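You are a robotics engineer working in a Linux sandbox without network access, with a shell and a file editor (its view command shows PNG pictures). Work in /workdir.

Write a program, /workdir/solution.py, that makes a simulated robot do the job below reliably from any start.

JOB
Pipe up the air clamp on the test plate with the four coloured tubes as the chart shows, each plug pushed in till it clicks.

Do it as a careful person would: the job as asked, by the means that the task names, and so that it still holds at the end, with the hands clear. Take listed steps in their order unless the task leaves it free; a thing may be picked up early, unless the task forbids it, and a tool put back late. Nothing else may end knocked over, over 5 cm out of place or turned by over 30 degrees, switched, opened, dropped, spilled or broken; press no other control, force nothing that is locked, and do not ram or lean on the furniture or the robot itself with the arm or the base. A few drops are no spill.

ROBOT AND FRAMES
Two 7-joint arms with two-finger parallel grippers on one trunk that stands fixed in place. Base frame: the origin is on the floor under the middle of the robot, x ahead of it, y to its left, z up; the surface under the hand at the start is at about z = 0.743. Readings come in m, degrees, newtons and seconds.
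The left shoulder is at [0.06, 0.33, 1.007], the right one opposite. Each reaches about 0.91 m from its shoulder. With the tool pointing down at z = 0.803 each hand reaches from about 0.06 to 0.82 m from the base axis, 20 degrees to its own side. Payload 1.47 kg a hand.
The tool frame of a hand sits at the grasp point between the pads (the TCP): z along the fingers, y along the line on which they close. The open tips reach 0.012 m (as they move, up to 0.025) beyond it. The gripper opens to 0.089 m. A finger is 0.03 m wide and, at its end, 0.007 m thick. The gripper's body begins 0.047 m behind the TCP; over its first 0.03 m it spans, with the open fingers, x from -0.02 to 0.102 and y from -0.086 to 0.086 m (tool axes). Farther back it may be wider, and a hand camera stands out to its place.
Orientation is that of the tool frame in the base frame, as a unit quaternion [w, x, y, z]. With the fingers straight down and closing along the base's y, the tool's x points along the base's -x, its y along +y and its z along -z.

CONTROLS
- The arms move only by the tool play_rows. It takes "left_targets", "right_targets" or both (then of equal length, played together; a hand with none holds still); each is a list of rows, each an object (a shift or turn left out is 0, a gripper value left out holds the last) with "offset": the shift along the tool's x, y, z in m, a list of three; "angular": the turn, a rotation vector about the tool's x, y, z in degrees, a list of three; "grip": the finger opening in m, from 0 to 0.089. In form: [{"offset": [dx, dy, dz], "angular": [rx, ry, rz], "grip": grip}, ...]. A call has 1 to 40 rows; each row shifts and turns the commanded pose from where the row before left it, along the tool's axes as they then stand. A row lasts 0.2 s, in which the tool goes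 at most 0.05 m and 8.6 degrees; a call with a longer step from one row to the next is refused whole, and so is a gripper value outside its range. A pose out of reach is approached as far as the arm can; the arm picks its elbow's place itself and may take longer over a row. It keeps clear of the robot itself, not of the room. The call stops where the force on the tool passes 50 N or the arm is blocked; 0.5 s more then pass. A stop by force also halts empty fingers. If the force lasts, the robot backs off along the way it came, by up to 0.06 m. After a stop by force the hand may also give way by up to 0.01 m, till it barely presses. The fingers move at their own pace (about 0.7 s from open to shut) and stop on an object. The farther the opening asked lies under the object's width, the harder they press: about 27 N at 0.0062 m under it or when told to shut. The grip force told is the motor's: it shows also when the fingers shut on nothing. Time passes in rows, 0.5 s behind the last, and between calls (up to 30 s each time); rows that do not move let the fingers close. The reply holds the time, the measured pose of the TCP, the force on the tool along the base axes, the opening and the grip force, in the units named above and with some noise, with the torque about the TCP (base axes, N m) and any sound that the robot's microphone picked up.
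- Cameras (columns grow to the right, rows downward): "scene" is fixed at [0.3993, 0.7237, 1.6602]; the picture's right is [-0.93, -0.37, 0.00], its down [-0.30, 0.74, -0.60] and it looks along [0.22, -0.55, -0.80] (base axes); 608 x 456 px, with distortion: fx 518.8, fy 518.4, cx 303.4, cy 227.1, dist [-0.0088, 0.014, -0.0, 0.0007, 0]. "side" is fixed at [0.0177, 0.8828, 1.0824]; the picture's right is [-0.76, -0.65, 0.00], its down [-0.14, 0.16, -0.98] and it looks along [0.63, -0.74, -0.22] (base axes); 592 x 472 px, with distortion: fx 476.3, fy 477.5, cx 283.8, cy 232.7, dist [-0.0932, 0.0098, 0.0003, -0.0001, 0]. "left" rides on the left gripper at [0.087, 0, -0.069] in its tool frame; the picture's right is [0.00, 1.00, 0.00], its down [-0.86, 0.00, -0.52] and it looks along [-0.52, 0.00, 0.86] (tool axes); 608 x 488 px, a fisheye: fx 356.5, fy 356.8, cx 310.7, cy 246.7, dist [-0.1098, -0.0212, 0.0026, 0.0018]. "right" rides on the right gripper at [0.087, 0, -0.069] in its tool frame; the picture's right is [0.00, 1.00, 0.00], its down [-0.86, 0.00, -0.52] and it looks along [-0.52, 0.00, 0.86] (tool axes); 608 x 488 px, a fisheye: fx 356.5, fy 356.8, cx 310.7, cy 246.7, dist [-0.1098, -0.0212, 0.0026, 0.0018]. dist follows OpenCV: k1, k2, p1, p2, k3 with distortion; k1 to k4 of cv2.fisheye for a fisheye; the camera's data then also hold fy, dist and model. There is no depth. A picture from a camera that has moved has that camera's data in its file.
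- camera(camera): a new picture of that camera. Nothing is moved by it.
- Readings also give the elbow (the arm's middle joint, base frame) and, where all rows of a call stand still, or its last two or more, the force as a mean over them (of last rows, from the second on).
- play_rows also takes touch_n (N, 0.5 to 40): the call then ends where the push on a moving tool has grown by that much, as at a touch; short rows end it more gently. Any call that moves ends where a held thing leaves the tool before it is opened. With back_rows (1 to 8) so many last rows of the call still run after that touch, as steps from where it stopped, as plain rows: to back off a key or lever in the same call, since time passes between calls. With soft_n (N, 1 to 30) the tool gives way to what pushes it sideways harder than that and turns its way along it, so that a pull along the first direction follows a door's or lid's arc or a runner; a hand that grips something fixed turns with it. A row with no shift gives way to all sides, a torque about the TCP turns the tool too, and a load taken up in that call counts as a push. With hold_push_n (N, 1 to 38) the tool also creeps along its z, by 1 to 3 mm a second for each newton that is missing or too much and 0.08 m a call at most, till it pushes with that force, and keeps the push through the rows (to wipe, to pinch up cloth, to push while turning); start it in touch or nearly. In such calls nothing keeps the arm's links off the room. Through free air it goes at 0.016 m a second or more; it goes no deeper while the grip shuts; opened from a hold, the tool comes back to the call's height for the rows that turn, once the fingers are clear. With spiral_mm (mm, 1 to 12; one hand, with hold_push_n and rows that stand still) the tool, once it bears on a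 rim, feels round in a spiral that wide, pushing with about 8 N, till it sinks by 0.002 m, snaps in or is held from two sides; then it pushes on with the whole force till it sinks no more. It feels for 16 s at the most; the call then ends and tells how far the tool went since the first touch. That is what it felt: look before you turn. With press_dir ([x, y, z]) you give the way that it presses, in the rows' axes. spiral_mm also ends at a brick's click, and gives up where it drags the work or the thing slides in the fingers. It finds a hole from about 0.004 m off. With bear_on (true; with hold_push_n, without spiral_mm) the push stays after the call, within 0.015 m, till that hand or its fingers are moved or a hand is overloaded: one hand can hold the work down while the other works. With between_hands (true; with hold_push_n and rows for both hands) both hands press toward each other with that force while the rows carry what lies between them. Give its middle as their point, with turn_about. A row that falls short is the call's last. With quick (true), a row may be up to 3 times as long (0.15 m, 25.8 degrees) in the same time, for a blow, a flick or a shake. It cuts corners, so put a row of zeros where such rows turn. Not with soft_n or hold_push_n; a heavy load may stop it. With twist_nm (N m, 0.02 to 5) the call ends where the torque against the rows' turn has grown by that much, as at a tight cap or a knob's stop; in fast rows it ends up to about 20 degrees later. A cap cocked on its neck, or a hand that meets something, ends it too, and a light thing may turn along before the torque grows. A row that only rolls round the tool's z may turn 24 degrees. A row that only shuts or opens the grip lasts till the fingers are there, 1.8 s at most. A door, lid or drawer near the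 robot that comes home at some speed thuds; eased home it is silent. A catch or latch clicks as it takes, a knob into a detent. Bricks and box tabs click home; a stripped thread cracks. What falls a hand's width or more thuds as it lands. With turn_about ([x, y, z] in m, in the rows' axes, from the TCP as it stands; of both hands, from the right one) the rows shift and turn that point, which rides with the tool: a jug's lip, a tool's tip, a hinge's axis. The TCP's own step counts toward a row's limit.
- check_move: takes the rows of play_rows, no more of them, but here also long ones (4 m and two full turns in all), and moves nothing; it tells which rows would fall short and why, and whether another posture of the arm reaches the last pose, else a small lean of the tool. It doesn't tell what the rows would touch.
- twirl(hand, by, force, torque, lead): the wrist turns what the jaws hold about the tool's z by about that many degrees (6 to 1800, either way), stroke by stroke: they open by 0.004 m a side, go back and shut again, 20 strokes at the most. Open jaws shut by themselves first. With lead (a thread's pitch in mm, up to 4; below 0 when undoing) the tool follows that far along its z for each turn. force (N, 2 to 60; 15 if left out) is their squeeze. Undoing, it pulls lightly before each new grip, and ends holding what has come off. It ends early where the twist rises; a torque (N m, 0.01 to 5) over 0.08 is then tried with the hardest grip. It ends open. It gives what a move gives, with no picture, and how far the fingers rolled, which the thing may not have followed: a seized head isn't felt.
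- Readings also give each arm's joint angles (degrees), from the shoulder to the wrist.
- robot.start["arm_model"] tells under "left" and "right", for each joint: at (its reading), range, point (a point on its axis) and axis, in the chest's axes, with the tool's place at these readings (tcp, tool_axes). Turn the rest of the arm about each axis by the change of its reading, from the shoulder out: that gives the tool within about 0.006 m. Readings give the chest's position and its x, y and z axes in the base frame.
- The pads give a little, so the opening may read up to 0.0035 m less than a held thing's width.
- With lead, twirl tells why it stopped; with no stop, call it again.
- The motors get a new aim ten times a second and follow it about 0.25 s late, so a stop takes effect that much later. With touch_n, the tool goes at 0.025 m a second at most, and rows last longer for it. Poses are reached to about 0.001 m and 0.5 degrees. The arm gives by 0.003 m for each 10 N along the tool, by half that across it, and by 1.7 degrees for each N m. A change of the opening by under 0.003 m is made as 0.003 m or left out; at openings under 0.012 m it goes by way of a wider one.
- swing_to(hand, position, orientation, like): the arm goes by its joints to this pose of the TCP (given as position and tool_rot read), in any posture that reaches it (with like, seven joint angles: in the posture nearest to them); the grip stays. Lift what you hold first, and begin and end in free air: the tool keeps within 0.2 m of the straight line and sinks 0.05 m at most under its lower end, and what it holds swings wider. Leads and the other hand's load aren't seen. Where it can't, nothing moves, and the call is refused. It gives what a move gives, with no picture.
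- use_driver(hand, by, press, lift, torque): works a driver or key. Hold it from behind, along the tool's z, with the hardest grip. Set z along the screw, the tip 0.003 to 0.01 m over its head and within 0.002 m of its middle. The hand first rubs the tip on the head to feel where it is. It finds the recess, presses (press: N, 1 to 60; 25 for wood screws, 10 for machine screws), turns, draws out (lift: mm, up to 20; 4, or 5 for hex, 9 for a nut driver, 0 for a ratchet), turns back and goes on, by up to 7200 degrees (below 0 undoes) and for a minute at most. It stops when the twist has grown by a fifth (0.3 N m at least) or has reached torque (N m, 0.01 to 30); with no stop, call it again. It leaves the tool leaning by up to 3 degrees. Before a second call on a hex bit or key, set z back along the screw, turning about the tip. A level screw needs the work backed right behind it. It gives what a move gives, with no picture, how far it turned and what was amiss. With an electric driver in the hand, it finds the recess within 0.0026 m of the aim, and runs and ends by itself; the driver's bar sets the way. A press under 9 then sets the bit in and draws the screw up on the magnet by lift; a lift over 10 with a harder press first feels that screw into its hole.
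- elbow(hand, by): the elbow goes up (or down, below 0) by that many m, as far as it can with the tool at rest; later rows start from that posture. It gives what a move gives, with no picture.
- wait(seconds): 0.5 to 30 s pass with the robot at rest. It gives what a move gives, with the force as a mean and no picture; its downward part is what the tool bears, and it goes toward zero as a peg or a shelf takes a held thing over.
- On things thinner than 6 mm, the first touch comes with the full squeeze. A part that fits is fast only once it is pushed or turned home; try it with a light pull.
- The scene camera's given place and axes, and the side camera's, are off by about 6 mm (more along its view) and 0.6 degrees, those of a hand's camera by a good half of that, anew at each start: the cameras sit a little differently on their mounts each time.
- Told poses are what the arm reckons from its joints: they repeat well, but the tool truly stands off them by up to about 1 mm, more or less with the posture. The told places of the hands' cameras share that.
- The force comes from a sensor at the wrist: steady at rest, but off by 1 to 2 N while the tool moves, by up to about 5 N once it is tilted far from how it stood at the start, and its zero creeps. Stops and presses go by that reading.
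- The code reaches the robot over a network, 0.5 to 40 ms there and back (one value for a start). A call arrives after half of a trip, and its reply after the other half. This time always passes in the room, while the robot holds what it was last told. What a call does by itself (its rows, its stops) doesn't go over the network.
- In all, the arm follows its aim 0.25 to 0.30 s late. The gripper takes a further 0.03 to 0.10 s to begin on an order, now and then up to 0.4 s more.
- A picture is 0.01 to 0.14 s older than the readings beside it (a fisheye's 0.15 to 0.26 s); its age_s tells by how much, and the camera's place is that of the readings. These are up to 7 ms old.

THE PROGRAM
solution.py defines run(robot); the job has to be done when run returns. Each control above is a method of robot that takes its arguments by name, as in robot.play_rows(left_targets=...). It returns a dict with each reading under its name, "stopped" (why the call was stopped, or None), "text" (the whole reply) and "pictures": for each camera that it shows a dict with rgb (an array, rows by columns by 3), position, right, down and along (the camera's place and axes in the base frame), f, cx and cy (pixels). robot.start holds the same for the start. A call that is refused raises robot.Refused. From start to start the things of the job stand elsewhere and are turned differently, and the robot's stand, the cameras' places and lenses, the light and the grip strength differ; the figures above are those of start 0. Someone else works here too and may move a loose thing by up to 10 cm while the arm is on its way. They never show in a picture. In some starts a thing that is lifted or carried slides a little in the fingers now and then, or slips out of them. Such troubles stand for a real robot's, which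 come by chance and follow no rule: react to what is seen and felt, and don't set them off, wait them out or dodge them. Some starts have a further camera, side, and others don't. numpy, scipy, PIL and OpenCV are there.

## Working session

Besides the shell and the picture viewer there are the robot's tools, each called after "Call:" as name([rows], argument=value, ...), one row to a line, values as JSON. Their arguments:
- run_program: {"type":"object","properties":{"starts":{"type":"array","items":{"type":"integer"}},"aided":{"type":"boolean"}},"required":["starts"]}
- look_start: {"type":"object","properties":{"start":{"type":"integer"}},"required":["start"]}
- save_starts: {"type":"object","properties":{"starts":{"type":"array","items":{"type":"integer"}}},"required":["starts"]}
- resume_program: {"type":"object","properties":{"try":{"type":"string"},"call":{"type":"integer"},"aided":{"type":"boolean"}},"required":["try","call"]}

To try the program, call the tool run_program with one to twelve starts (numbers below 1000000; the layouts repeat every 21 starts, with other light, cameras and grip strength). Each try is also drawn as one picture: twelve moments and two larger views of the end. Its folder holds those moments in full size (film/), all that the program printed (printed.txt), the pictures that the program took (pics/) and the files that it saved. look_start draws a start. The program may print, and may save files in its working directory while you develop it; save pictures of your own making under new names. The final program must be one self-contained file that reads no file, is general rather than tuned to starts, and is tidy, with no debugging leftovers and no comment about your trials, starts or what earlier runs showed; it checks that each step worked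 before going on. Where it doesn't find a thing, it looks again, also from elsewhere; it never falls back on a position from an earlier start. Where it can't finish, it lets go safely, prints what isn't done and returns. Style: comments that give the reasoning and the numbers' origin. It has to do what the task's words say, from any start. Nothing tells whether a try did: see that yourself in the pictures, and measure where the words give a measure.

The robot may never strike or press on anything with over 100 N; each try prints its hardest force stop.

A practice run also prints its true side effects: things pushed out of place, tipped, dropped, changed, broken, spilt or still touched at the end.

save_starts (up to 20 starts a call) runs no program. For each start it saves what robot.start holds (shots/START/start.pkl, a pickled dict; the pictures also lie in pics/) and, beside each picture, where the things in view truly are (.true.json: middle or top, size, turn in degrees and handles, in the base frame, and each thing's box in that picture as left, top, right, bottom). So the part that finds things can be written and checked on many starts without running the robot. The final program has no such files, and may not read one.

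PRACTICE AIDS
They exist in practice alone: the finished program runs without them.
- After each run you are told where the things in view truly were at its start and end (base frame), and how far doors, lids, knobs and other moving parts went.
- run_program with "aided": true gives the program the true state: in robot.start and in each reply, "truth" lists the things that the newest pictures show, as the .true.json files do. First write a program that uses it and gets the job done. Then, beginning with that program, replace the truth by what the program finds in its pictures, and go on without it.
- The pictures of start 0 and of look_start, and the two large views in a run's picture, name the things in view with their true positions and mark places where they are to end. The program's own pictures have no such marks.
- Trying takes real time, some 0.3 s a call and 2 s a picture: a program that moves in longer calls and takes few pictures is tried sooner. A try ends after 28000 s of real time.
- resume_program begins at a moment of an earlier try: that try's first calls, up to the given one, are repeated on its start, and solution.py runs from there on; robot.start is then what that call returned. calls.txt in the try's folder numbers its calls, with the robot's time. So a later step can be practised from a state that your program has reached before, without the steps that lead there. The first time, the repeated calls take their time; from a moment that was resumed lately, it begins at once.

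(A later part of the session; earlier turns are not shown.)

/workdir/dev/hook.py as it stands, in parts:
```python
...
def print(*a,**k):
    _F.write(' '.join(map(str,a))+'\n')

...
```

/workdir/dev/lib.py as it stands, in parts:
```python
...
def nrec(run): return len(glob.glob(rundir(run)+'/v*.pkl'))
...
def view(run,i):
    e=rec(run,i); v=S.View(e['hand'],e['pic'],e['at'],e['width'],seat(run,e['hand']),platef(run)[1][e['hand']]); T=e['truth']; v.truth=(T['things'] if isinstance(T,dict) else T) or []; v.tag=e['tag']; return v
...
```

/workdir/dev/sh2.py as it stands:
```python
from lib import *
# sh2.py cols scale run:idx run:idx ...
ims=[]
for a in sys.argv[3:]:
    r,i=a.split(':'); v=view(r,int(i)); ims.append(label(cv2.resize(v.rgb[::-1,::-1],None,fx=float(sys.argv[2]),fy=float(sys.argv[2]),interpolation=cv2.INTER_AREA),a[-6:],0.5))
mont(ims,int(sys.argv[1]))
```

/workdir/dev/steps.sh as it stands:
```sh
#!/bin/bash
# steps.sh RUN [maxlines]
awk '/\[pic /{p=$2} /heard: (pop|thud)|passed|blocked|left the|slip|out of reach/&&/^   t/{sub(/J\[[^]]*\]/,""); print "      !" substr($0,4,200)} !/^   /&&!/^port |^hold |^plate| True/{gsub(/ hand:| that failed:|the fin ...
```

```bash
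cd /workdir; grep -B8 -A3 "plug left the fingers" runs/018_start47/dbg.txt | sed 's/J\[[^]]*\]//' | cut -c1-200; dev/steps.sh 018_start47 40
```

```text
   t281.0 play l [0.6472, 0.2229, 0.8117, -0.1, 5.4, 0.1] w0.0128 F[0.3, 1.2, 0.3]   
   [pic 38 left  t=281.0]
port OUT [317.1505 404.6623] [-0. -0.  0.] [1.1 0.3 1.3] -11.7 0.79 [ 0.0002 -0.      0.0001]
   t282.5 play l [0.6724, 0.2241, 0.8098, -0.2, 4.8, 0.2] w0.0128 F[0.2, 0.8, 0.6]   
   t284.7 play l [0.6736, 0.2243, 0.8075, -0.2, 4.0, 0.4] w0.0128 F[-10.6, 1.9, 2.6]   
   t286.9 play l [0.6717, 0.2244, 0.8103, -0.1, 4.9, 0.2] w0.0128 F[0.3, 0.9, 0.4]   
   t300.9 play l [0.6929, 0.2262, 0.8141, -0.2, 3.4, -1.0] w0.0052 F[-1.2, 0.8, 0.4]  stopped in row 3 (left hand): it sank and bears again, or is held from two sides ['the left tool went since the fi
   t302.5 play l [0.6931, 0.2262, 0.8143, -0.2, 3.1, -1.0] w0.0052 F[-6.0, 0.9, 2.3]   
  that failed: the plug left the fingers or the hand was blocked during the push
   t303.9 play l [0.6219, 0.2257, 0.8136, -0.3, 5.0, -0.3] w0.0052 F[0.3, 0.7, 0.0]   
   t305.5 play l [0.6205, 0.2261, 0.7973, -0.5, 5.3, 0.1] w0.0052 F[0.1, 0.8, 1.5]  stopped in row 6 (left hand): the force on the tool changed by as much as was as 
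   t306.7 play l [0.6204, 0.2265, 0.7971, 0.1, 5.3, 0.1] w0.0261 F[0.3, 0.9, 0.4]   
11 left green plug [0.698 0.52 0.752] to B
16 right green plug [ 0.393 -0.008 0.746] to REAR
21 left blue tube [0.654 0.211 0.75 ] to 
22  the blue tube [0.655 0.214 0.75 ] cannot be taken as it lies
24 left blue tube [0.655 0.214 0.75 ] to 
26 left blue tube [0.631 0.243 0.75 ] to 
30 left blue plug [0.605 0.21 0.752] to P
35 left blue plug [0.381 0.136 0.746] to OUT
38  the plug left or the hand was blocked during the push
40 left blue plug [0.561 0.33 0.752] to OUT
45 right red plug [ 0.597 -0.354 0.752] to NOSE
50 right red tube [ 0.412 -0.177 0.75 ] to 
54 left red plug [0.418 0.06 0.746] to A
59 right yellow tube [ 0.579 -0.228 0.75 ] to 
61  another tube is too near the yellow tube [ 0.578 -0.228 0.748]
63 right yellow tube [ 0.568 -0.267 0.75 ] to 
67 left yellow plug [ 0.486 -0.154 0.746] to M
69  came down on something beside the yellow plug [ 0.484 -0.155 0.746]
71 left yellow plug [ 0.485 -0.155 0.746] to M
73  came down on something beside the yellow plug [ 0.484 -0.155 0.746]
75 left yellow tube [ 0.538 -0.111 0.75 ] to 
79 left yellow plug [0.554 0.143 0.752] to G
81  another tube is too near the yellow plug [0.555 0.145 0.752]
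83 left yellow plug [ 0.518 -0.162 0.752] to M
88 left yellow tube [0.457 0.372 0.75 ] to 
92 left yellow plug [0.418 0.301 0.746] to G
97 done: all eight plugs clicked in
```

Call:
run_program(starts=[127,128,131,134,137,138,139,140,144,145,135,146], aided=true)

```text
start 127: the program ran to its end; ended at 639 s after 406 calls; force stops 0; side effects: none; picture: runs/024_start127/film.png
truly, at the start (base frame, m): yellow air tube middle [0.504, -0.222, 0.75]; yellow plug middle [0.499, -0.065, 0.752], turned -1.0 degrees; yellow plug middle [0.487, -0.379, 0.752], turned 177.0 degrees; blue air tube middle [0.582, 0.233, 0.753]; blue plug middle [0.51, 0.378, 0.752], turned 24.0 degrees; blue plug middle [0.626, 0.078, 0.752], turned -161.0 degrees; red air tube middle [0.615, -0.213, 0.75]; red plug middle [0.564, 0.014, 0.752], turned 12.0 degrees; red plug middle [0.643, -0.443, 0.752], turned -175.0 degrees; green air tube middle [0.568, 0.234, 0.75]; green plug middle [0.619, 0.384, 0.752], turned -27.0 degrees; green plug middle [0.521, 0.083, 0.752], turned 171.0 degrees
truly, at the end (base frame, m): yellow air tube middle [0.569, 0.282, 0.782]; yellow plug middle [0.652, 0.225, 0.79], turned -74.0 degrees; yellow plug middle [0.652, 0.34, 0.79], turned 107.0 degrees; blue air tube middle [0.568, 0.113, 0.784]; blue plug middle [0.652, 0.175, 0.79], turned 92.0 degrees; blue plug middle [0.652, 0.05, 0.79], turned 90.0 degrees; red air tube middle [0.561, -0.16, 0.771]; red plug middle [0.652, -0.319, 0.79], turned 61.0 degrees; red plug middle [0.652, 0.0, 0.79], turned 93.0 degrees; green air tube middle [0.57, -0.106, 0.78]; green plug middle [0.652, -0.05, 0.79], turned -94.0 degrees; green plug middle [0.652, -0.161, 0.79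], turned -143.0 degrees; piping chart middle [0.926, 0.09, 0.873], turned -92.0 degrees
  that failed: the plug left the fingers or the hand was blocked during the push
  that failed: the red plug is not in the fingers
done: all eight plugs clicked in

start 128: the program ran to its end; ended at 504 s after 299 calls; force stops 0; side effects: none; picture: runs/024_start128/film.png
truly, at the start (base frame, m): yellow air tube middle [0.497, -0.234, 0.75]; yellow plug middle [0.486, -0.077, 0.752], turned 1.0 degrees; yellow plug middle [0.484, -0.391, 0.752], turned 179.0 degrees; blue air tube middle [0.555, 0.042, 0.75]; blue plug middle [0.547, 0.204, 0.752], turned 0.0 degrees; blue plug middle [0.542, -0.12, 0.752], turned 179.0 degrees; red air tube middle [0.627, -0.112, 0.75]; red plug middle [0.613, 0.12, 0.753], turned 7.0 degrees; red plug middle [0.618, -0.344, 0.753], turned 174.0 degrees; green air tube middle [0.58, 0.102, 0.75]; green plug middle [0.575, 0.26, 0.752], turned -3.0 degrees; green plug middle [0.573, -0.056, 0.752], turned -177.0 degrees
truly, at the end (base frame, m): yellow air tube middle [0.569, 0.231, 0.783]; yellow plug middle [0.652, 0.175, 0.79], turned -102.0 degrees; yellow plug middle [0.652, 0.29, 0.79], turned 100.0 degrees; blue air tube middle [0.572, 0.066, 0.772]; blue plug middle [0.652, 0.125, 0.79], turned -81.0 degrees; blue plug middle [0.652, 0.0, 0.79], turned -103.0 degrees; red air tube middle [0.562, -0.21, 0.776]; red plug middle [0.652, -0.05, 0.79], turned -91.0 degrees; red plug middle [0.652, -0.369, 0.79], turned -109.0 degrees; green air tube middle [0.573, -0.161, 0.774]; green plug middle [0.652, -0.1, 0.79], turned -87.0 degrees; green plug middle [0.652, -0.212, 0.79], turned 91.0 degrees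; piping chart middle [0.879, -0.1, 0.873], turned -89.0 degrees
done: all eight plugs clicked in

start 131: the program ran to its end; ended at 620 s after 349 calls; force stops 0; side effects: none; picture: runs/024_start131/film.png
truly, at the start (base frame, m): yellow air tube middle [0.59, -0.149, 0.75]; yellow plug middle [0.592, 0.008, 0.752], turned -4.0 degrees; yellow plug middle [0.565, -0.304, 0.752], turned 174.0 degrees; blue air tube middle [0.745, 0.313, 0.75]; blue plug middle [0.882, 0.394, 0.747], turned 120.0 degrees; blue plug middle [0.638, 0.194, 0.752], turned -42.0 degrees; red air tube middle [0.616, -0.123, 0.75]; red plug middle [0.611, 0.109, 0.752], turned 0.0 degrees; red plug middle [0.597, -0.354, 0.752], turned 173.0 degrees; green air tube middle [0.654, 0.373, 0.751]; green plug middle [0.699, 0.523, 0.753], turned 167.0 degrees; green plug middle [0.633, 0.217, 0.752], turned -11.0 degrees
truly, at the end (base frame, m): yellow air tube middle [0.623, 0.333, 0.776]; yellow plug middle [0.702, 0.275, 0.79], turned 88.0 degrees; yellow plug middle [0.702, 0.39, 0.79], turned 87.0 degrees; blue air tube middle [0.621, 0.169, 0.776]; blue plug middle [0.702, 0.1, 0.79], turned 94.0 degrees; blue plug middle [0.702, 0.226, 0.79], turned 84.0 degrees; red air tube middle [0.612, -0.11, 0.776]; red plug middle [0.702, 0.05, 0.79], turned -90.0 degrees; red plug middle [0.702, -0.269, 0.79], turned 91.0 degrees; green air tube middle [0.618, -0.056, 0.788]; green plug middle [0.702, 0.0, 0.79], turned 90.0 degrees; green plug middle [0.702, -0.111, 0.79], turned 90.0 degrees; piping chart middle [0.953, 0.129, 0.873], turned -90.0 degrees
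  that failed: the blue tube at [0.653 0.21  0.749] is gone, or there is no room beside it
done: all eight plugs clicked in

start 134: the program ran to its end; ended at 556 s after 346 calls; force stops 0; side effects: none; picture: runs/024_start134/film.png
truly, at the start (base frame, m): yellow air tube middle [0.557, -0.188, 0.753]; yellow plug middle [0.49, -0.044, 0.752], turned 18.0 degrees; yellow plug middle [0.616, -0.334, 0.752], turned -150.0 degrees; blue air tube middle [0.536, 0.297, 0.75]; blue plug middle [0.515, 0.458, 0.752], turned 4.0 degrees; blue plug middle [0.534, 0.135, 0.752], turned -178.0 degrees; red air tube middle [0.556, -0.159, 0.75]; red plug middle [0.577, 0.072, 0.752], turned -2.0 degrees; red plug middle [0.511, -0.386, 0.752], turned 172.0 degrees; green air tube middle [0.629, 0.288, 0.75]; green plug middle [0.624, 0.445, 0.752], turned -2.0 degrees; green plug middle [0.612, 0.132, 0.752], turned 177.0 degrees
truly, at the end (base frame, m): yellow air tube middle [0.569, 0.332, 0.785]; yellow plug middle [0.652, 0.275, 0.79], turned -89.0 degrees; yellow plug middle [0.652, 0.39, 0.79], turned -93.0 degrees; blue air tube middle [0.568, 0.162, 0.783]; blue plug middle [0.652, 0.1, 0.79], turned -61.0 degrees; blue plug middle [0.652, 0.225, 0.79], turned 81.0 degrees; red air tube middle [0.563, -0.108, 0.773]; red plug middle [0.652, 0.05, 0.79], turned -87.0 degrees; red plug middle [0.652, -0.269, 0.79], turned -100.0 degrees; green air tube middle [0.579, -0.049, 0.775]; green plug middle [0.652, 0.001, 0.79], turned 85.0 degrees; green plug middle [0.652, -0.111, 0.79], turned -97.0 degrees; piping chart middle [0.92, -0.04, 0.873], turned -87.0 degrees
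  that failed: a move was stopped: stopped in row 6 (left hand): the held thing left the tool; the commanded pose is now the measured one
done: all eight plugs clicked in

start 137: the program ran to its end; ended at 465 s after 286 calls; force stops 0; side effects: none; picture: runs/024_start137/film.png
truly, at the start (base frame, m): yellow air tube middle [0.473, -0.287, 0.75]; yellow plug middle [0.457, -0.131, 0.752], turned 3.0 degrees; yellow plug middle [0.467, -0.444, 0.752], turned -179.0 degrees; blue air tube middle [0.567, 0.214, 0.75]; blue plug middle [0.557, 0.376, 0.752], turned 0.0 degrees; blue plug middle [0.553, 0.053, 0.752], turned 178.0 degrees; red air tube middle [0.513, -0.238, 0.75]; red plug middle [0.496, -0.006, 0.752], turned 3.0 degrees; red plug middle [0.505, -0.469, 0.752], turned 176.0 degrees; green air tube middle [0.491, 0.131, 0.75]; green plug middle [0.502, 0.288, 0.752], turned -8.0 degrees; green plug middle [0.457, -0.022, 0.752], turned 171.0 degrees
truly, at the end (base frame, m): yellow air tube middle [0.519, 0.231, 0.783]; yellow plug middle [0.602, 0.175, 0.79], turned 82.0 degrees; yellow plug middle [0.602, 0.29, 0.79], turned 84.0 degrees; blue air tube middle [0.517, 0.061, 0.784]; blue plug middle [0.602, 0.125, 0.79], turned -85.0 degrees; blue plug middle [0.602, 0.0, 0.79], turned -90.0 degrees; red air tube middle [0.514, -0.213, 0.772]; red plug middle [0.602, -0.05, 0.79], turned -69.0 degrees; red plug middle [0.602, -0.369, 0.79], turned 167.0 degrees; green air tube middle [0.522, -0.152, 0.776]; green plug middle [0.602, -0.1, 0.79], turned 81.0 degrees; green plug middle [0.602, -0.211, 0.79], turned 101.0 degrees; piping chart middle [0.869, -0.082, 0.873], turned -88.0 degrees
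done: all eight plugs clicked in

start 138: the program ran to its end; ended at 600 s after 352 calls; force stops 0; side effects: none; picture: runs/024_start138/film.png
truly, at the start (base frame, m): yellow air tube middle [0.534, -0.298, 0.75]; yellow plug middle [0.523, -0.142, 0.752], turned 1.0 degrees; yellow plug middle [0.522, -0.455, 0.752], turned 179.0 degrees; blue air tube middle [0.623, 0.06, 0.75]; blue plug middle [0.627, 0.222, 0.752], turned -5.0 degrees; blue plug middle [0.596, -0.1, 0.752], turned 173.0 degrees; red air tube middle [0.578, -0.154, 0.75]; red plug middle [0.587, 0.079, 0.752], turned -7.0 degrees; red plug middle [0.581, -0.386, 0.752], turned -171.0 degrees; green air tube middle [0.543, 0.102, 0.75]; green plug middle [0.572, 0.257, 0.752], turned -14.0 degrees; green plug middle [0.493, -0.047, 0.752], turned 165.0 degrees
truly, at the end (base frame, m): yellow air tube middle [0.574, 0.237, 0.774]; yellow plug middle [0.652, 0.29, 0.79], turned -99.0 degrees; yellow plug middle [0.652, 0.175, 0.79], turned -96.0 degrees; blue air tube middle [0.572, 0.066, 0.772]; blue plug middle [0.652, 0.125, 0.79], turned 72.0 degrees; blue plug middle [0.652, 0.0, 0.79], turned -99.0 degrees; red air tube middle [0.563, -0.21, 0.775]; red plug middle [0.652, -0.05, 0.79], turned -88.0 degrees; red plug middle [0.652, -0.369, 0.79], turned -128.0 degrees; green air tube middle [0.569, -0.155, 0.782]; green plug middle [0.652, -0.211, 0.79], turned 77.0 degrees; green plug middle [0.652, -0.1, 0.79], turned -100.0 degrees; piping chart middle [0.9, -0.042, 0.873], turned -89.0 degrees
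  that failed: another tube is too near the blue plug at [0.557 0.224 0.752]
done: all eight plugs clicked in

start 139: the program ran to its end; ended at 665 s after 375 calls; force stops 0; side effects: none; picture: runs/024_start139/film.png
truly, at the start (base frame, m): yellow air tube middle [0.557, -0.22, 0.75]; yellow plug middle [0.497, -0.075, 0.752], turned 19.0 degrees; yellow plug middle [0.595, -0.373, 0.752], turned -163.0 degrees; blue air tube middle [0.526, 0.164, 0.75]; blue plug middle [0.519, 0.326, 0.752], turned -1.0 degrees; blue plug middle [0.51, 0.003, 0.752], turned 177.0 degrees; red air tube middle [0.627, -0.227, 0.75]; red plug middle [0.588, 0.002, 0.752], turned 9.0 degrees; red plug middle [0.643, -0.458, 0.752], turned -178.0 degrees; green air tube middle [0.611, 0.227, 0.75]; green plug middle [0.574, 0.379, 0.752], turned 10.0 degrees; green plug middle [0.626, 0.07, 0.752], turned -171.0 degrees
truly, at the end (base frame, m): yellow air tube middle [0.569, 0.231, 0.783]; yellow plug middle [0.652, 0.175, 0.79], turned -83.0 degrees; yellow plug middle [0.652, 0.29, 0.79], turned 92.0 degrees; blue air tube middle [0.57, 0.059, 0.776]; blue plug middle [0.652, 0.125, 0.79], turned 63.0 degrees; blue plug middle [0.652, 0.0, 0.79], turned 94.0 degrees; red air tube middle [0.562, -0.21, 0.776]; red plug middle [0.652, -0.05, 0.79], turned -89.0 degrees; red plug middle [0.652, -0.369, 0.79], turned -105.0 degrees; green air tube middle [0.572, -0.161, 0.775]; green plug middle [0.65, -0.099, 0.789], turned -73.0 degrees; green plug middle [0.652, -0.212, 0.79], turned -94.0 degrees; piping chart middle [0.911, -0.063, 0.873], turned -92.0 degrees
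  that failed: a move was stopped: stopped in row 3 (left hand): the held thing left the tool; the commanded pose is now the measured one
  that failed: the yellow tube caught on something or slipped
  that failed: a pose was out of reach
done: all eight plugs clicked in

start 140: the program ran to its end; ended at 733 s after 420 calls; force stops 0; side effects: none; picture: runs/024_start140/film.png
truly, at the start (base frame, m): yellow air tube middle [0.631, -0.166, 0.753]; yellow plug middle [0.656, -0.01, 0.752], turned -15.0 degrees; yellow plug middle [0.588, -0.318, 0.753], turned 169.0 degrees; blue air tube middle [0.577, 0.219, 0.75]; blue plug middle [0.577, 0.381, 0.752], turned -3.0 degrees; blue plug middle [0.554, 0.058, 0.752], turned 175.0 degrees; red air tube middle [0.651, -0.179, 0.75]; red plug middle [0.59, 0.044, 0.752], turned 20.0 degrees; red plug middle [0.674, -0.409, 0.752], turned 86.0 degrees; green air tube middle [0.676, 0.29, 0.75]; green plug middle [0.709, 0.443, 0.752], turned -15.0 degrees; green plug middle [0.622, 0.142, 0.752], turned 163.0 degrees
truly, at the end (base frame, m): yellow air tube middle [0.619, 0.283, 0.785]; yellow plug middle [0.702, 0.34, 0.79], turned 89.0 degrees; yellow plug middle [0.702, 0.225, 0.79], turned 88.0 degrees; blue air tube middle [0.618, 0.112, 0.781]; blue plug middle [0.702, 0.05, 0.79], turned -86.0 degrees; blue plug middle [0.702, 0.175, 0.79], turned 111.0 degrees; red air tube middle [0.612, -0.16, 0.776]; red plug middle [0.702, 0.0, 0.79], turned -89.0 degrees; red plug middle [0.702, -0.319, 0.79], turned -97.0 degrees; green air tube middle [0.619, -0.107, 0.783]; green plug middle [0.701, -0.161, 0.79], turned 91.0 degrees; green plug middle [0.702, -0.05, 0.79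], turned -97.0 degrees; piping chart middle [0.95, -0.003, 0.873], turned -94.0 degrees
  that failed: the fingers came down on something beside the yellow tube at [ 0.656 -0.207  0.749]
  that failed: another tube is too near the red plug at [0.594 0.05  0.753]
done: all eight plugs clicked in

start 144: the program ran to its end; ended at 668 s after 374 calls; force stops 0; side effects: none; picture: runs/024_start144/film.png
truly, at the start (base frame, m): yellow air tube middle [0.611, -0.133, 0.75]; yellow plug middle [0.647, 0.019, 0.752], turned -16.0 degrees; yellow plug middle [0.553, -0.28, 0.752], turned 162.0 degrees; blue air tube middle [0.581, 0.234, 0.75]; blue plug middle [0.563, 0.395, 0.752], turned 3.0 degrees; blue plug middle [0.576, 0.071, 0.752], turned -179.0 degrees; red air tube middle [0.681, -0.107, 0.75]; red plug middle [0.682, 0.125, 0.752], turned -1.0 degrees; red plug middle [0.656, -0.338, 0.752], turned 172.0 degrees; green air tube middle [0.633, 0.29, 0.75]; green plug middle [0.608, 0.446, 0.752], turned 6.0 degrees; green plug middle [0.635, 0.133, 0.752], turned -176.0 degrees
truly, at the end (base frame, m): yellow air tube middle [0.621, 0.329, 0.779]; yellow plug middle [0.702, 0.391, 0.79], turned 91.0 degrees; yellow plug middle [0.702, 0.275, 0.79], turned 89.0 degrees; blue air tube middle [0.618, 0.161, 0.781]; blue plug middle [0.702, 0.1, 0.79], turned 79.0 degrees; blue plug middle [0.702, 0.225, 0.79], turned 88.0 degrees; red air tube middle [0.614, -0.11, 0.769]; red plug middle [0.702, 0.05, 0.79], turned -76.0 degrees; red plug middle [0.702, -0.269, 0.79], turned 117.0 degrees; green air tube middle [0.621, -0.06, 0.778]; green plug middle [0.702, 0.0, 0.79], turned -84.0 degrees; green plug middle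 [0.702, -0.111, 0.79], turned 89.0 degrees; piping chart middle [0.933, -0.077, 0.873], turned -88.0 degrees
  that failed: the fingers came down on something beside the yellow tube at [ 0.65  -0.214  0.748]
  that failed: the fingers came down on something beside the yellow tube at [ 0.638 -0.244  0.748]
done: all eight plugs clicked in

start 145: the program ran to its end; ended at 733 s after 434 calls; force stops 0; side effects: none; picture: runs/024_start145/film.png
truly, at the start (base frame, m): yellow air tube middle [0.578, -0.193, 0.75]; yellow plug middle [0.583, -0.036, 0.752], turned -5.0 degrees; yellow plug middle [0.549, -0.348, 0.752], turned 173.0 degrees; blue air tube middle [0.549, 0.148, 0.75]; blue plug middle [0.529, 0.309, 0.752], turned 4.0 degrees; blue plug middle [0.545, -0.014, 0.752], turned -178.0 degrees; red air tube middle [0.617, -0.259, 0.75]; red plug middle [0.648, -0.029, 0.752], turned -9.0 degrees; red plug middle [0.564, -0.485, 0.752], turned 165.0 degrees; green air tube middle [0.616, 0.177, 0.75]; green plug middle [0.618, 0.334, 0.752], turned -4.0 degrees; green plug middle [0.592, 0.022, 0.752], turned 174.0 degrees
truly, at the end (base frame, m): yellow air tube middle [0.619, 0.181, 0.785]; yellow plug middle [0.702, 0.125, 0.79], turned 171.0 degrees; yellow plug middle [0.702, 0.24, 0.79], turned 85.0 degrees; blue air tube middle [0.618, 0.012, 0.779]; blue plug middle [0.701, 0.075, 0.79], turned -47.0 degrees; blue plug middle [0.702, -0.05, 0.79], turned -89.0 degrees; red air tube middle [0.61, -0.26, 0.772]; red plug middle [0.701, -0.419, 0.789], turned 77.0 degrees; red plug middle [0.702, -0.1, 0.79], turned -180.0 degrees; green air tube middle [0.619, -0.205, 0.781]; green plug middle [0.702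, -0.261, 0.79], turned 84.0 degrees; green plug middle [0.702, -0.15, 0.79], turned -113.0 degrees; piping chart middle [0.951, -0.107, 0.873], turned -94.0 degrees
  that failed: a move was stopped: stopped in row 5 (right hand): the held thing left the tool; the commanded pose is now the measured one
  that failed: another tube is too near the green plug at [0.617 0.017 0.751]
done: all eight plugs clicked in

start 135: the program ran to its end; ended at 625 s after 348 calls; force stops 0; side effects: none; picture: runs/024_start135/film.png
truly, at the start (base frame, m): yellow air tube middle [0.67, -0.353, 0.75]; yellow plug middle [0.661, -0.196, 0.752], turned 0.0 degrees; yellow plug middle [0.655, -0.51, 0.752], turned 178.0 degrees; blue air tube middle [0.599, -0.044, 0.75]; blue plug middle [0.595, 0.118, 0.752], turned -2.0 degrees; blue plug middle [0.579, -0.205, 0.752], turned 176.0 degrees; red air tube middle [0.651, -0.349, 0.75]; red plug middle [0.639, -0.117, 0.752], turned 2.0 degrees; red plug middle [0.64, -0.581, 0.752], turned 176.0 degrees; green air tube middle [0.611, 0.154, 0.75]; green plug middle [0.574, 0.307, 0.752], turned 10.0 degrees; green plug middle [0.625, -0.003, 0.752], turned -172.0 degrees
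truly, at the end (base frame, m): yellow air tube middle [0.619, 0.132, 0.783]; yellow plug middle [0.702, 0.075, 0.79], turned -88.0 degrees; yellow plug middle [0.702, 0.19, 0.79], turned -135.0 degrees; blue air tube middle [0.622, -0.044, 0.773]; blue plug middle [0.701, 0.025, 0.79], turned -48.0 degrees; blue plug middle [0.702, -0.1, 0.79], turned 164.0 degrees; red air tube middle [0.613, -0.31, 0.775]; red plug middle [0.702, -0.15, 0.79], turned -84.0 degrees; red plug middle [0.702, -0.469, 0.79], turned 107.0 degrees; green air tube middle [0.619, -0.255, 0.783]; green plug middle [0.702, -0.311, 0.79], turned 92.0 degrees; green plug middle [0.702, -0.2, 0.79], turned -99.0 degrees
  that failed: another tube is too near the green plug at [0.581 0.011 0.752]
done: all eight plugs clicked in

start 146: the program ran to its end; ended at 657 s after 366 calls; force stops 0; side effects: none; picture: runs/024_start146/film.png
truly, at the start (base frame, m): yellow air tube middle [0.639, -0.332, 0.752]; yellow plug middle [0.569, -0.193, 0.753], turned -117.0 degrees; yellow plug middle [0.672, -0.485, 0.752], turned 13.0 degrees; blue air tube middle [0.636, 0.019, 0.753]; blue plug middle [0.554, 0.157, 0.752], turned 29.0 degrees; blue plug middle [0.687, -0.135, 0.752], turned -159.0 degrees; red air tube middle [0.607, -0.313, 0.75]; red plug middle [0.571, -0.083, 0.752], turned 9.0 degrees; red plug middle [0.619, -0.545, 0.752], turned 176.0 degrees; green air tube middle [0.629, 0.116, 0.75]; green plug middle [0.605, 0.269, 0.752], turned 11.0 degrees; green plug middle [0.605, -0.036, 0.752], turned 167.0 degrees
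truly, at the end (base frame, m): yellow air tube middle [0.622, 0.137, 0.778]; yellow plug middle [0.702, 0.075, 0.79], turned 92.0 degrees; yellow plug middle [0.702, 0.19, 0.79], turned 90.0 degrees; blue air tube middle [0.621, -0.044, 0.776]; blue plug middle [0.702, 0.025, 0.79], turned -86.0 degrees; blue plug middle [0.702, -0.1, 0.79], turned -89.0 degrees; red air tube middle [0.609, -0.307, 0.782]; red plug middle [0.702, -0.15, 0.79], turned 100.0 degrees; red plug middle [0.702, -0.469, 0.79], turned -83.0 degrees; green air tube middle [0.62, -0.257, 0.78]; green plug middle [0.702, -0.2, 0.79], turned 76.0 degrees; green plug middle [0.702, -0.311, 0.79], turned 90.0 degrees; piping chart middle [0.938, -0.152, 0.873], turned -87.0 degrees
  that failed: another tube is too near the green plug at [ 0.564 -0.002  0.752]
done: all eight plugs clicked in
```

```bash
cd /workdir; dev/steps.sh 024_start139 40; dev/steps.sh 024_start127 40; cd dev; python3 - <<'EOF'
from lib import *
for n,c,y in (('024_start139','green',-0.1),('022_start113','yellow',0.275)):
    last=None
    for i in range(10,nrec(n)):
        for t in view(n,i).truth:
            if t['name']==c+' plug' and abs(t['centre'][1]-y)<0.005 and t['centre'][2]>0.78:
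                if last is None or np.abs(np.array(t['centre'])-last).max()>1e-4: print(n,i,t['centre'])
                last=np.array(t['centre'])
EOF
```

```text
11 left yellow plug [ 0.498 -0.076 0.752] to G
      !t29.1 play l [0.4999, -0.0868, 0.8135, 107.2, 4.7, -0.2] w0.0000 F[0.0, -0.1, 0.1]  stopped in row 3 (left hand): the held thing left the tool; the commanded pose i 
13  a move was stopped: stopped in row 3 (left hand): the held thing left the tool; the comma
15 right yellow tube [ 0.566 -0.224 0.749] to 
19 right yellow tube [ 0.572 -0.105 0.749] to 
23 left green plug [0.573 0.378 0.752] to B
28 right green plug [ 0.342 -0.096 0.746] to REAR
33 left yellow plug [ 0.555 -0.046 0.752] to G
      !t228.0 play l [0.5501, -0.0554, 0.8372, 89.6, 4.5, -0.1] w0.0000 F[0.1, 0.1, 0.2]  stopped in row 1 (left hand): the held thing left the tool; the commanded pose i 
35  the yellow tube caught on something or slipped
37 left blue plug [0.519 0.323 0.752] to OUT
42 right blue plug [0.332 0.109 0.746] to P
47 left yellow plug [ 0.549 -0.036 0.752] to G
52 left yellow plug [0.346 0.132 0.746] to M
57 left red tube [ 0.604 -0.091 0.749] to 
57  a pose was out of reach
59 left red tube [ 0.62 -0.155 0.749] to 
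61 right red tube [ 0.589 -0.334 0.749] to 
63 right red plug [ 0.566 -0.452 0.752] to NOSE
68 left red plug [ 0.421 -0.01 0.746] to A
73 done: all eight plugs clicked in
11 right red plug [0.566 0.012 0.752] to NOSE
16 left red plug [ 0.337 -0.027 0.746] to A
      !t105.5 play l [0.6301, 0.0009, 0.8147, 0.3, 1.9, -0.3] w0.0000 F[0.4, -0.1, 0.4]  stopped in row 7 (left hand): the held thing left the tool; the commanded pose i 
19  the plug left or the hand was blocked during the push
21 left red tube [ 0.584 -0.04 0.749] to 
      !t138.5 play l [0.5585, 0.1993, 1.0405, 0.3, -7.9, -0.2] w0.0264 F[-0.5, -0.5, 0.7]  r [0.5597, -0.1999, 1.0398, 359.9, -8.1, -0.1] w0.0255 F[-0.5, 0.0, 0.1] J[-41, 35, 77, 84, -29, 95, -145]  ['heard:
25 right red tube [ 0.383 -0.101 0.743] to 
29 left red plug [ 0.411 -0.005 0.747] to A
31  the red plug is not in the fingers
33 right red tube [ 0.392 -0.092 0.743] to 
37 left red plug [0.417 0.004 0.747] to A
42 right green plug [0.522 0.084 0.752] to REAR
47 left green tube [ 0.406 -0.147 0.743] to 
51 left green plug [ 0.374 -0.032 0.746] to B
56 left blue plug [0.487 0.347 0.752] to OUT
61 left blue tube [0.414 0.149 0.743] to 
65 right blue plug [0.395 0.031 0.746] to P
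70 left yellow plug [ 0.481 -0.07 0.753] to G
75 left yellow plug [0.355 0.204 0.747] to M
80 done: all eight plugs clicked in
024_start139 26 [0.609, -0.1, 0.791]
024_start139 27 [0.652, -0.1, 0.789]
024_start139 36 [0.652, -0.099, 0.79]
024_start139 58 [0.65, -0.099, 0.789]
022_start113 79 [0.609, 0.275, 0.79]
022_start113 80 [0.65, 0.275, 0.789]
022_start113 84 [0.65, 0.275, 0.79]
```

```bash
cd /workdir; awk '/pic 55 /,/pic 59 /' runs/024_start139/dbg.txt | cut -c1-420; echo; awk '/pic 18 /,/pic 20 /' runs/024_start127/dbg.txt | sed 's/J\[[^]]*\]//' | cut -c1-200; echo;  awk '/pic 79 /,/pic 80 /' runs/022_start113/dbg.txt | sed 's/J\[[^]]*\]//' | cut -c1-200; cd dev; python3 sh2.py 3 0.85 024_start139:55 024_start139:56 024_start139:58 024_start127:18 024_start127:19 024_start127:29
```

```text
   [pic 55 left  t=434.9]
port M [310.6816 395.4649] [-0.     -0.0005  0.    ] [-0.2  0.1 -0.2] 2.5 0.88 [ 0.0001  0.     -0.0028] 2.5
   t436.4 play l [0.6242, 0.2897, 0.8079, 0.1, 2.6, 0.1] w0.0133 F[0.5, 0.1, 0.1] J[-40, 41, 51, 105, -41, 51, -149]  
   t437.1 play l [0.6251, 0.2884, 0.8077, 0.1, 2.1, 0.1] w0.0133 F[0.4, 0.1, -0.1] J[-40, 41, 51, 104, -41, 52, -149]  
   t437.9 play l [0.6238, 0.2895, 0.809, 0.1, 2.6, -0.3] w0.0133 F[0.3, 0.0, 0.1] J[-40, 41, 52, 105, -41, 51, -150]  
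   t438.6 play l [0.6251, 0.2896, 0.8076, -0.2, 2.6, 0.2] w0.0133 F[0.3, 0.1, 0.0] J[-40, 41, 51, 105, -41, 51, -150]  
   t440.8 play l [0.6284, 0.2888, 0.8074, -0.4, 2.2, 0.4] w0.0129 F[-7.7, 0.2, 3.5] J[-39, 42, 51, 104, -41, 53, -150]  
   t442.7 play l [0.6256, 0.289, 0.8079, -0.3, 2.4, 0.2] w0.0129 F[0.5, -0.1, 0.0] J[-40, 41, 51, 105, -41, 52, -150]  
   t453.3 play l [0.6359, 0.2889, 0.8086, 0.6, 2.0, 0.9] w0.0129 F[-1.4, 0.7, 0.9] J[-37, 42, 50, 101, -41, 54, -149] stopped in row 3 (left hand): it sank and bears again, or is held from two sides ['the left tool went since the first touch: [0.0044, -0.0006, 0.0002]']
   t454.9 play l [0.636, 0.2889, 0.8087, 0.4, 1.7, 1.0] w0.0129 F[-7.9, 1.1, 3.4] J[-37, 43, 50, 101, -41, 54, -150]  
   t456.4 play l [0.6361, 0.2889, 0.8089, 0.4, 1.3, 1.0] w0.0129 F[-11.2, 1.2, 3.7] J[-37, 43, 50, 100, -41, 55, -150]  
   t458.0 play l [0.6403, 0.2889, 0.8089, 0.4, 1.4, 1.0] w0.0129 F[-9.1, 1.2, 2.5] J[-36, 43, 49, 99, -41, 55, -150]  ['heard: snap']
   t459.6 play l [0.6404, 0.2889, 0.809, 0.4, 1.3, 1.0] w0.0129 F[-10.9, 1.3, 2.0] J[-36, 44, 49, 99, -41, 56, -150]  
   t460.9 play l [0.6404, 0.2889, 0.8091, 0.4, 1.1, 0.9] w0.0129 F[-12.1, 0.6, 1.1] J[-36, 44, 49, 99, -41, 56, -150]  
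   t462.9 play l [0.6403, 0.289, 0.8089, 0.4, 1.5, 0.9] w0.0129 F[-2.0, -0.8, -7.3] J[-36, 43, 49, 100, -41, 55, -150]  
   t464.4 play l [0.6402, 0.289, 0.8088, 0.4, 1.8, 0.8] w0.0129 F[-0.6, -0.4, -3.7] J[-36, 43, 49, 100, -41, 54, -150]  
inserted M True
   t465.4 play l [0.6407, 0.2893, 0.8102, 0.4, 1.8, 0.9] w0.0255 F[0.1, 0.0, 0.2] J[-36, 43, 49, 100, -41, 55, -150]  
   t467.3 play l [0.6002, 0.2894, 0.88, 0.4, 1.8, 0.9] w0.0255 F[0.4, 0.1, 0.1] J[-46, 30, 58, 108, -32, 57, -153]  
   t470.3 play l [0.5599, 0.1497, 1.0401, 0.2, -8.0, 0.2] w0.0255 F[0.1, -0.1, -0.1] J[-27, 29, 63, 80, -22, 92, -145] r [0.5596, -0.2502, 1.0387, 356.9, -8.3, -0.2] w0.0259 F[0.1, -0.1, -0.1] J[-39, 20, 58, 88, -14, 89, -157]  
   [pic 56 left  t=470.3]
   [pic 57 right  t=470.3]
left hand: red tube at [ 0.604 -0.091  0.749] to a better place
   t477.1 play l [0.6149, -0.0916, 0.9125, 89.8, -0.5, -25.1] w0.0255 F[0.7, 0.2, 0.2] J[19, 38, 30, 84, -46, 50, -23] r [0.4009, -0.5304, 1.0797, 300.1, -8.2, 0.2] w0.0259 F[0.0, 0.2, -0.2] J[-73, -13, 35, 108, 10, 90, -160]  
   t478.0 play l [0.6149, -0.0916, 0.9125, 89.8, -0.5, -25.1] w0.0000 F[0.8, 0.2, 0.1] J[19, 38, 30, 84, -46, 50, -23]  
   t479.9 play l [0.615, -0.0953, 0.8026, 89.8, -0.5, -25.5] w0.0000 F[-4.7, 1.8, 13.6] J[22, 48, 25, 85, -54, 41, -14]  
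   t480.7 play l [0.6156, -0.0954, 0.7985, 89.9, -0.6, -25.5] w0.0000 F[-6.2, 0.5, 20.7] J[22, 48, 24, 85, -55, 40, -14]  
  that failed: a pose was out of reach
   t483.2 play l [0.6127, -0.0959, 0.8056, 89.9, -0.7, -25.7] w0.0274 F[-1.1, 1.0, 1.3] J[22, 47, 24, 86, -54, 40, -14]  
   t484.6 play l [0.6089, -0.0892, 0.84, 90.0, 0.7, -24.4] w0.0259 F[0.6, 0.4, -0.2] J[21, 43, 27, 86, -50, 45, -18]  
   t488.8 play l [0.5599, 0.1494, 1.0397, -0.0, -8.1, -0.1] w0.0259 F[0.1, -0.1, 0.3] J[-26, 28, 61, 80, -20, 92, -146] r [0.5613, -0.2517, 1.0384, 356.7, -8.1, -0.1] w0.0259 F[0.0, -0.1, 0.0] J[-40, 21, 59, 88, -15, 89, -156]  
   [pic 58 left  t=488.8]
   [pic 59 right  t=488.8]

   [pic 18 left  t=86.1]
hold red plug at [ 0.335 -0.024  0.741] 125 -10 0.88
   t87.5 play l [0.3394, -0.0301, 0.7836, 125.3, -7.7, -0.0] w0.0255 F[-0.3, 0.6, 0.4]   
   t88.2 play l [0.3385, -0.0297, 0.7754, 125.3, -7.7, -0.0] w0.0255 F[-0.1, 0.0, 0.6]   
   t89.0 play l [0.3387, -0.0305, 0.7744, 125.3, -7.7, -0.0] w0.0255 F[-0.3, 0.3, 0.2]   
   t89.8 play l [0.3396, -0.03, 0.7754, 125.3, -8.2, 0.1] w0.0255 F[0.0, -0.2, 0.2]   
   t92.0 play l [0.3384, -0.0304, 0.7662, 125.3, -8.2, 0.1] w0.0255 F[-0.5, 0.2, 0.5]  stopped in row 9 (left hand): the force on the tool changed by as much as was as 
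   t93.2 play l [0.3383, -0.0304, 0.7663, 125.3, -8.2, 0.1] w0.0117 F[-0.7, 0.1, 0.6]   
   t95.0 play l [0.3499, -0.0423, 0.8458, 125.6, 4.9, -0.5] w0.0111 F[-0.1, -0.3, 0.0]   
   t100.0 play l [0.5974, 0.0004, 0.8092, 0.2, 5.0, -0.1] w0.0111 F[0.1, -0.2, 0.1]   
   [pic 19 left  t=100.0]
port A [315.9381 401.2924] [0.     0.0003 0.    ] [0.9 0.1 1.2] -0.3 0.86 [-0.0005 -0.      0.0029] 1.7
   t101.5 play l [0.624, 0.0, 0.8135, -0.2, 1.8, 0.1] w0.0111 F[0.1, -0.3, 0.2]   
   t102.2 play l [0.6251, 0.0001, 0.8155, -0.2, 1.9, 0.1] w0.0111 F[0.0, -0.4, 0.1]   
   t103.0 play l [0.625, 0.0001, 0.8155, -0.2, 1.9, 0.1] w0.0111 F[0.0, -0.4, 0.1]   
   t103.8 play l [0.6238, -0.0001, 0.8143, -0.2, 1.9, 0.1] w0.0111 F[0.1, -0.3, 0.1]   
   t105.5 play l [0.6301, 0.0009, 0.8147, 0.3, 1.9, -0.3] w0.0000 F[0.4, -0.1, 0.4]  stopped in row 7 (left hand): the held thing left the tool; the commanded pose i 
  that failed: the plug left the fingers or the hand was blocked during the push
   t106.4 play l [0.6302, 0.0009, 0.8148, 0.3, 1.9, -0.3] w0.0261 F[0.1, -0.1, 0.3]   
   t107.8 play l [0.6218, 0.0007, 0.8747, 0.3, 1.9, -0.3] w0.0261 F[-0.1, -0.2, 0.2]   
   t111.0 play l [0.5606, 0.2, 1.0404, 0.0, -7.8, 0.2] w0.0261 F[-0.1, -0.2, 0.8]  r [0.5603, -0.2001, 1.0405, 359.9, -8.1, 0.1] w0.0255 F[-0.5, 0.2, 0.3] J[-41, 36, 78, 84, -30, 95, -144]  
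   [pic 20 left  t=111.0]

   [pic 79 left  t=543.3]
port G [311.8584 413.9942] [-0.     -0.0003  0.    ] [ 0.1  0.2 -0. ] 0.4 0.87 [-0.0005 -0.     -0.0006] 4.7
   t544.8 play l [0.6232, 0.2751, 0.8095, -0.1, 4.6, 0.3] w0.0133 F[-0.7, -0.4, -0.1]   
   t546.9 play l [0.6287, 0.2747, 0.8094, -0.1, 4.6, 0.3] w0.0133 F[-1.0, 0.0, 0.2]   
   t548.4 play l [0.6297, 0.2748, 0.8095, -0.1, 4.5, 0.3] w0.0133 F[-3.9, -0.1, 1.8]   
   t549.9 play l [0.6307, 0.2747, 0.8097, -0.1, 4.2, 0.3] w0.0133 F[-6.3, -0.2, 1.5]   
   t551.2 play l [0.6309, 0.2747, 0.8097, -0.1, 4.1, 0.3] w0.0128 F[-6.6, 0.0, 1.6]   
   t552.5 play l [0.6329, 0.2747, 0.8098, -0.1, 4.2, 0.3] w0.0128 F[-5.6, 0.0, 0.6]   
   t553.9 play l [0.6333, 0.2748, 0.8099, -0.1, 4.1, 0.3] w0.0128 F[-7.4, -0.5, 0.3]   
   t555.2 play l [0.6336, 0.2747, 0.8098, -0.1, 4.0, 0.3] w0.0128 F[-8.8, 0.0, 0.8]   
   t556.7 play l [0.6343, 0.2747, 0.8099, -0.1, 3.9, 0.3] w0.0128 F[-12.0, 0.3, 2.3]   
   t558.2 play l [0.6351, 0.2747, 0.81, -0.1, 3.7, 0.5] w0.0128 F[-16.2, 0.8, 3.7]   
   t559.8 play l [0.6354, 0.2747, 0.8101, -0.1, 3.6, 0.3] w0.0128 F[-18.2, 1.0, 3.7]   
   t561.1 play l [0.6356, 0.2748, 0.8102, -0.2, 3.3, 0.5] w0.0128 F[-18.9, 0.2, 2.5]   
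   t564.2 play l [0.6375, 0.2749, 0.81, -0.4, 3.7, 0.2] w0.0128 F[-15.4, -0.3, 1.7]   
   t565.7 play l [0.6383, 0.2749, 0.8101, -0.4, 3.4, 0.2] w0.0128 F[-17.1, -0.5, 0.8]   
   t567.0 play l [0.6386, 0.2749, 0.8101, -0.4, 3.4, 0.2] w0.0128 F[-17.3, -0.5, 0.8]   ['heard: snap']
   t569.2 play l [0.6384, 0.275, 0.8098, -0.4, 4.1, 0.2] w0.0128 F[-2.8, -1.9, -8.5]   
   t570.7 play l [0.6383, 0.2749, 0.8097, -0.4, 4.2, 0.4] w0.0128 F[-3.8, -1.0, -6.3]   
inserted G True
   t572.5 play l [0.6387, 0.2749, 0.8102, -0.2, 4.2, 0.2] w0.0257 F[-0.4, -0.2, 0.2]   
   t574.5 play l [0.5992, 0.2751, 0.8819, -0.2, 4.5, 0.4] w0.0260 F[-0.5, -0.2, 0.3]   
   t577.9 play l [0.5593, 0.2507, 1.0405, 2.9, -7.7, -0.2] w0.0260 F[-0.3, -0.2, 0.1]  r [0.5594, -0.1497, 1.0392, 359.9, -8.1, -0.0] w0.0260 F[0.0, 0.0, -0.5] J[8, 18, 12, 82, -1, 89, -159]  
   [pic 80 left  t=577.9]
```

View /workdir/view/z.png

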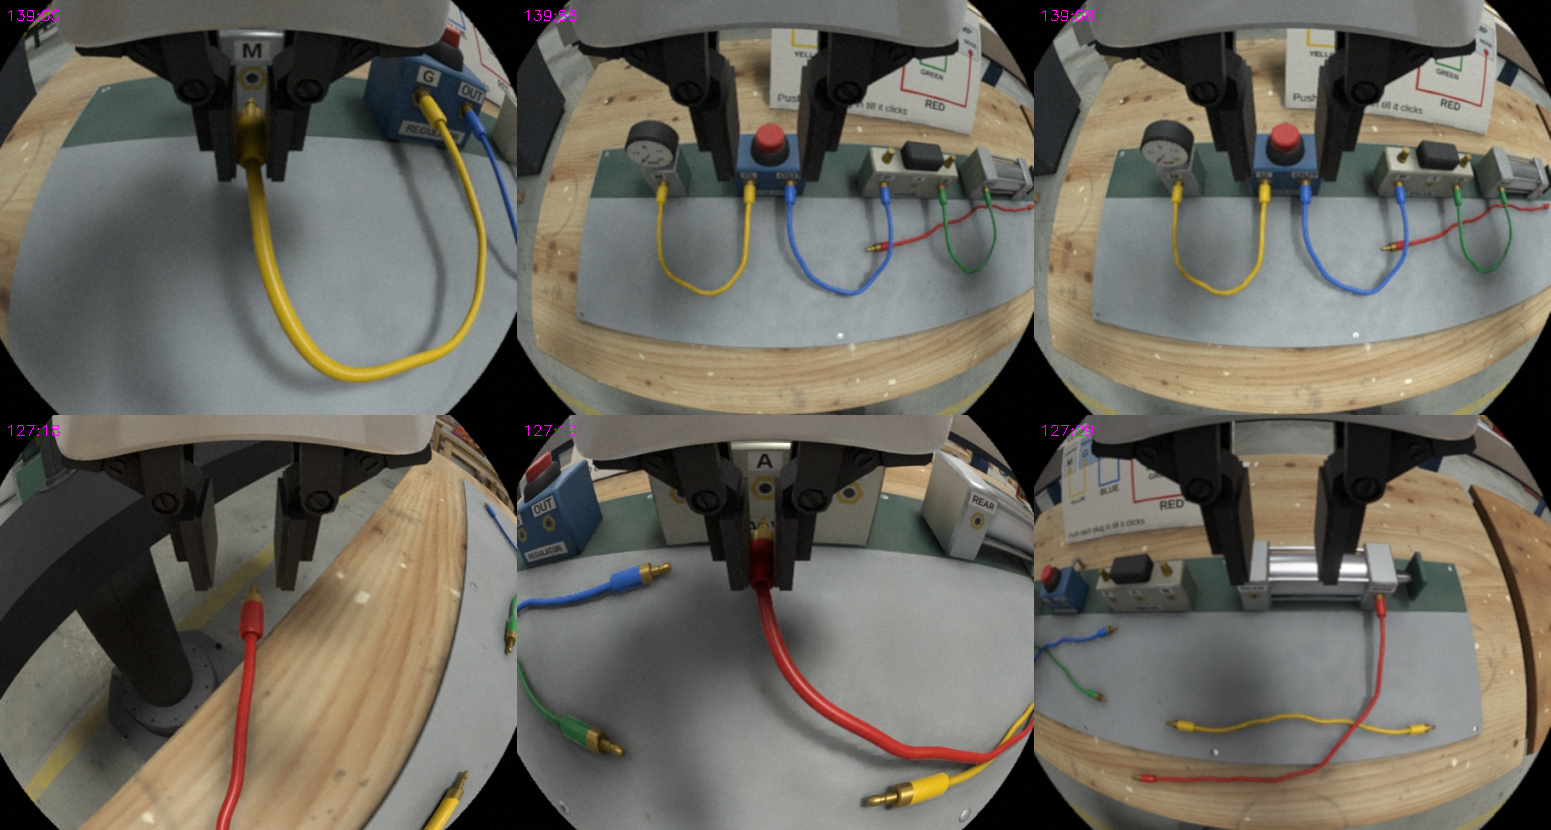

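```bash
cd /workdir; for s in 140 144; do dev/steps.sh 024_start$s 40 | grep -B1 "came down"; grep -B5 "came down" runs/024_start$s/dbg.txt | sed 's/J\[[^]]*\]//' | cut -c1-150; done; dev/steps.sh 024_start140 40;  dev/steps.sh 024_start144 40
```

```text
27 right yellow tube [ 0.656 -0.207 0.749] to 
27  came down on something beside the yellow tube [ 0.656 -0.207 0.749]
   t215.8 play r [0.6669, -0.2065, 0.9121, 89.8, 0.1, -24.9] w0.0000 F[-0.4, -0.3, 1.2]   
   t217.8 play r [0.6657, -0.2078, 0.792, 90.2, -0.2, -25.0] w0.0000 F[-0.4, -0.1, 1.2]   
   t218.7 play r [0.6656, -0.2069, 0.7832, 89.6, -0.2, -25.1] w0.0000 F[-0.2, -0.2, 1.1]   
   t219.4 play r [0.6654, -0.2067, 0.784, 90.2, 0.3, -25.3] w0.0000 F[-0.3, -0.2, 1.1]   
   t221.8 play r [0.6663, -0.2069, 0.7754, 90.1, -0.0, -24.7] w0.0000 F[-0.3, -0.3, 2.1]  stopped in row 10 (right hand): the force on the tool change
  that failed: the fingers came down on something beside the yellow tube at [ 0.656 -0.207  0.749]
15 right yellow tube [ 0.65 -0.214 0.748] to 
15  came down on something beside the yellow tube [ 0.65 -0.214 0.748]
17 right yellow tube [ 0.638 -0.244 0.748] to 
17  came down on something beside the yellow tube [ 0.638 -0.244 0.748]
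   t68.0 play r [0.6626, -0.2137, 0.7915, 89.9, -0.3, -25.2] w0.0000 F[-0.3, 0.0, 0.0]   
   t69.0 play r [0.6611, -0.2141, 0.7829, 90.1, 0.3, -25.0] w0.0000 F[0.1, -0.3, 0.2]   
   t69.8 play r [0.6624, -0.2128, 0.783, 90.1, -0.2, -24.8] w0.0000 F[-0.1, -0.3, -0.2]   
   t70.5 play r [0.6611, -0.2136, 0.7828, 90.1, -0.2, -24.8] w0.0000 F[0.1, -0.4, -0.1]   
   t72.6 play r [0.6616, -0.2142, 0.7762, 90.1, -0.0, -25.1] w0.0000 F[-0.2, -0.2, 0.8]  stopped in row 8 (right hand): the force on the tool changed 
  that failed: the fingers came down on something beside the yellow tube at [ 0.65  -0.214  0.748]
--
   t95.5 play r [0.648, -0.2437, 0.7911, 90.2, -0.1, -25.0] w0.0000 F[-0.1, -0.1, -0.4]   
   t96.3 play r [0.6472, -0.2432, 0.7831, 90.2, 0.1, -25.0] w0.0000 F[0.2, -0.5, -0.3]   
   t97.0 play r [0.6471, -0.2433, 0.7831, 90.2, -0.1, -25.0] w0.0000 F[0.2, -0.5, -0.3]   
   t97.8 play r [0.6479, -0.2435, 0.7831, 90.2, -0.1, -25.0] w0.0000 F[0.0, -0.5, -0.4]   
   t100.0 play r [0.6482, -0.2441, 0.7746, 89.8, 0.1, -25.0] w0.0000 F[-0.1, -0.3, 0.5]  stopped in row 8 (right hand): the force on the tool changed 
  that failed: the fingers came down on something beside the yellow tube at [ 0.638 -0.244  0.748]
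11 left green tube [0.643 0.201 0.749] to 
13 left green tube [0.643 0.279 0.749] to 
17 right green plug [ 0.569 -0.209 0.753] to B
22 right green plug [ 0.392 -0.05 0.747] to REAR
27 right yellow tube [ 0.656 -0.207 0.749] to 
27  came down on something beside the yellow tube [ 0.656 -0.207 0.749]
29 left blue plug [0.577 0.382 0.753] to P
34 left blue plug [0.383 0.073 0.747] to OUT
39 right yellow tube [ 0.63 -0.261 0.749] to 
43 left red tube [ 0.646 -0.137 0.749] to 
45 left yellow plug [ 0.51 -0.205 0.753] to G
50 left yellow tube [0.464 0.309 0.743] to 
54 left yellow tube [0.468 0.337 0.743] to 
58 left yellow tube [0.47 0.318 0.743] to 
62 left yellow plug [0.45 0.347 0.747] to M
67 right red plug [0.593 0.049 0.753] to NOSE
69  another tube is too near the red plug [0.594 0.05 0.753]
71 right red tube [ 0.635 -0.32 0.749] to 
73 right red plug [ 0.605 -0.412 0.753] to NOSE
78 left red plug [0.453 0.031 0.747] to A
83 done: all eight plugs clicked in
11 right yellow tube [ 0.621 -0.141 0.748] to 
15 right yellow tube [ 0.65 -0.214 0.748] to 
15  came down on something beside the yellow tube [ 0.65 -0.214 0.748]
17 right yellow tube [ 0.638 -0.244 0.748] to 
17  came down on something beside the yellow tube [ 0.638 -0.244 0.748]
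19 right yellow tube [ 0.656 -0.177 0.748] to 
21 left yellow plug [ 0.601 -0.057 0.752] to M
26 left yellow plug [0.393 0.345 0.746] to G
31 left red tube [ 0.69 -0.06 0.748] to 
33 right red tube [ 0.641 -0.298 0.748] to 
35 right red plug [ 0.582 -0.34 0.752] to NOSE
      !t318.8 play r [0.5071, -0.0677, 1.2068, 308.6, 18.9, -0.1] w0.0127 F[0.5, -0.5, -0.9]   ['right hand out of reach, approached as far as the arm can: row 24 (row 24: joint 1 at its end (1 is at the sho
40 right red tube [ 0.404 -0.232 0.742] to 
44 left red plug [0.41 0.056 0.746] to A
49 left blue plug [0.556 0.396 0.752] to P
54 left blue plug [0.381 0.128 0.746] to OUT
59 left green plug [0.608 0.441 0.752] to B
64 right green plug [ 0.389 -0.029 0.746] to REAR
69 done: all eight plugs clicked in
```

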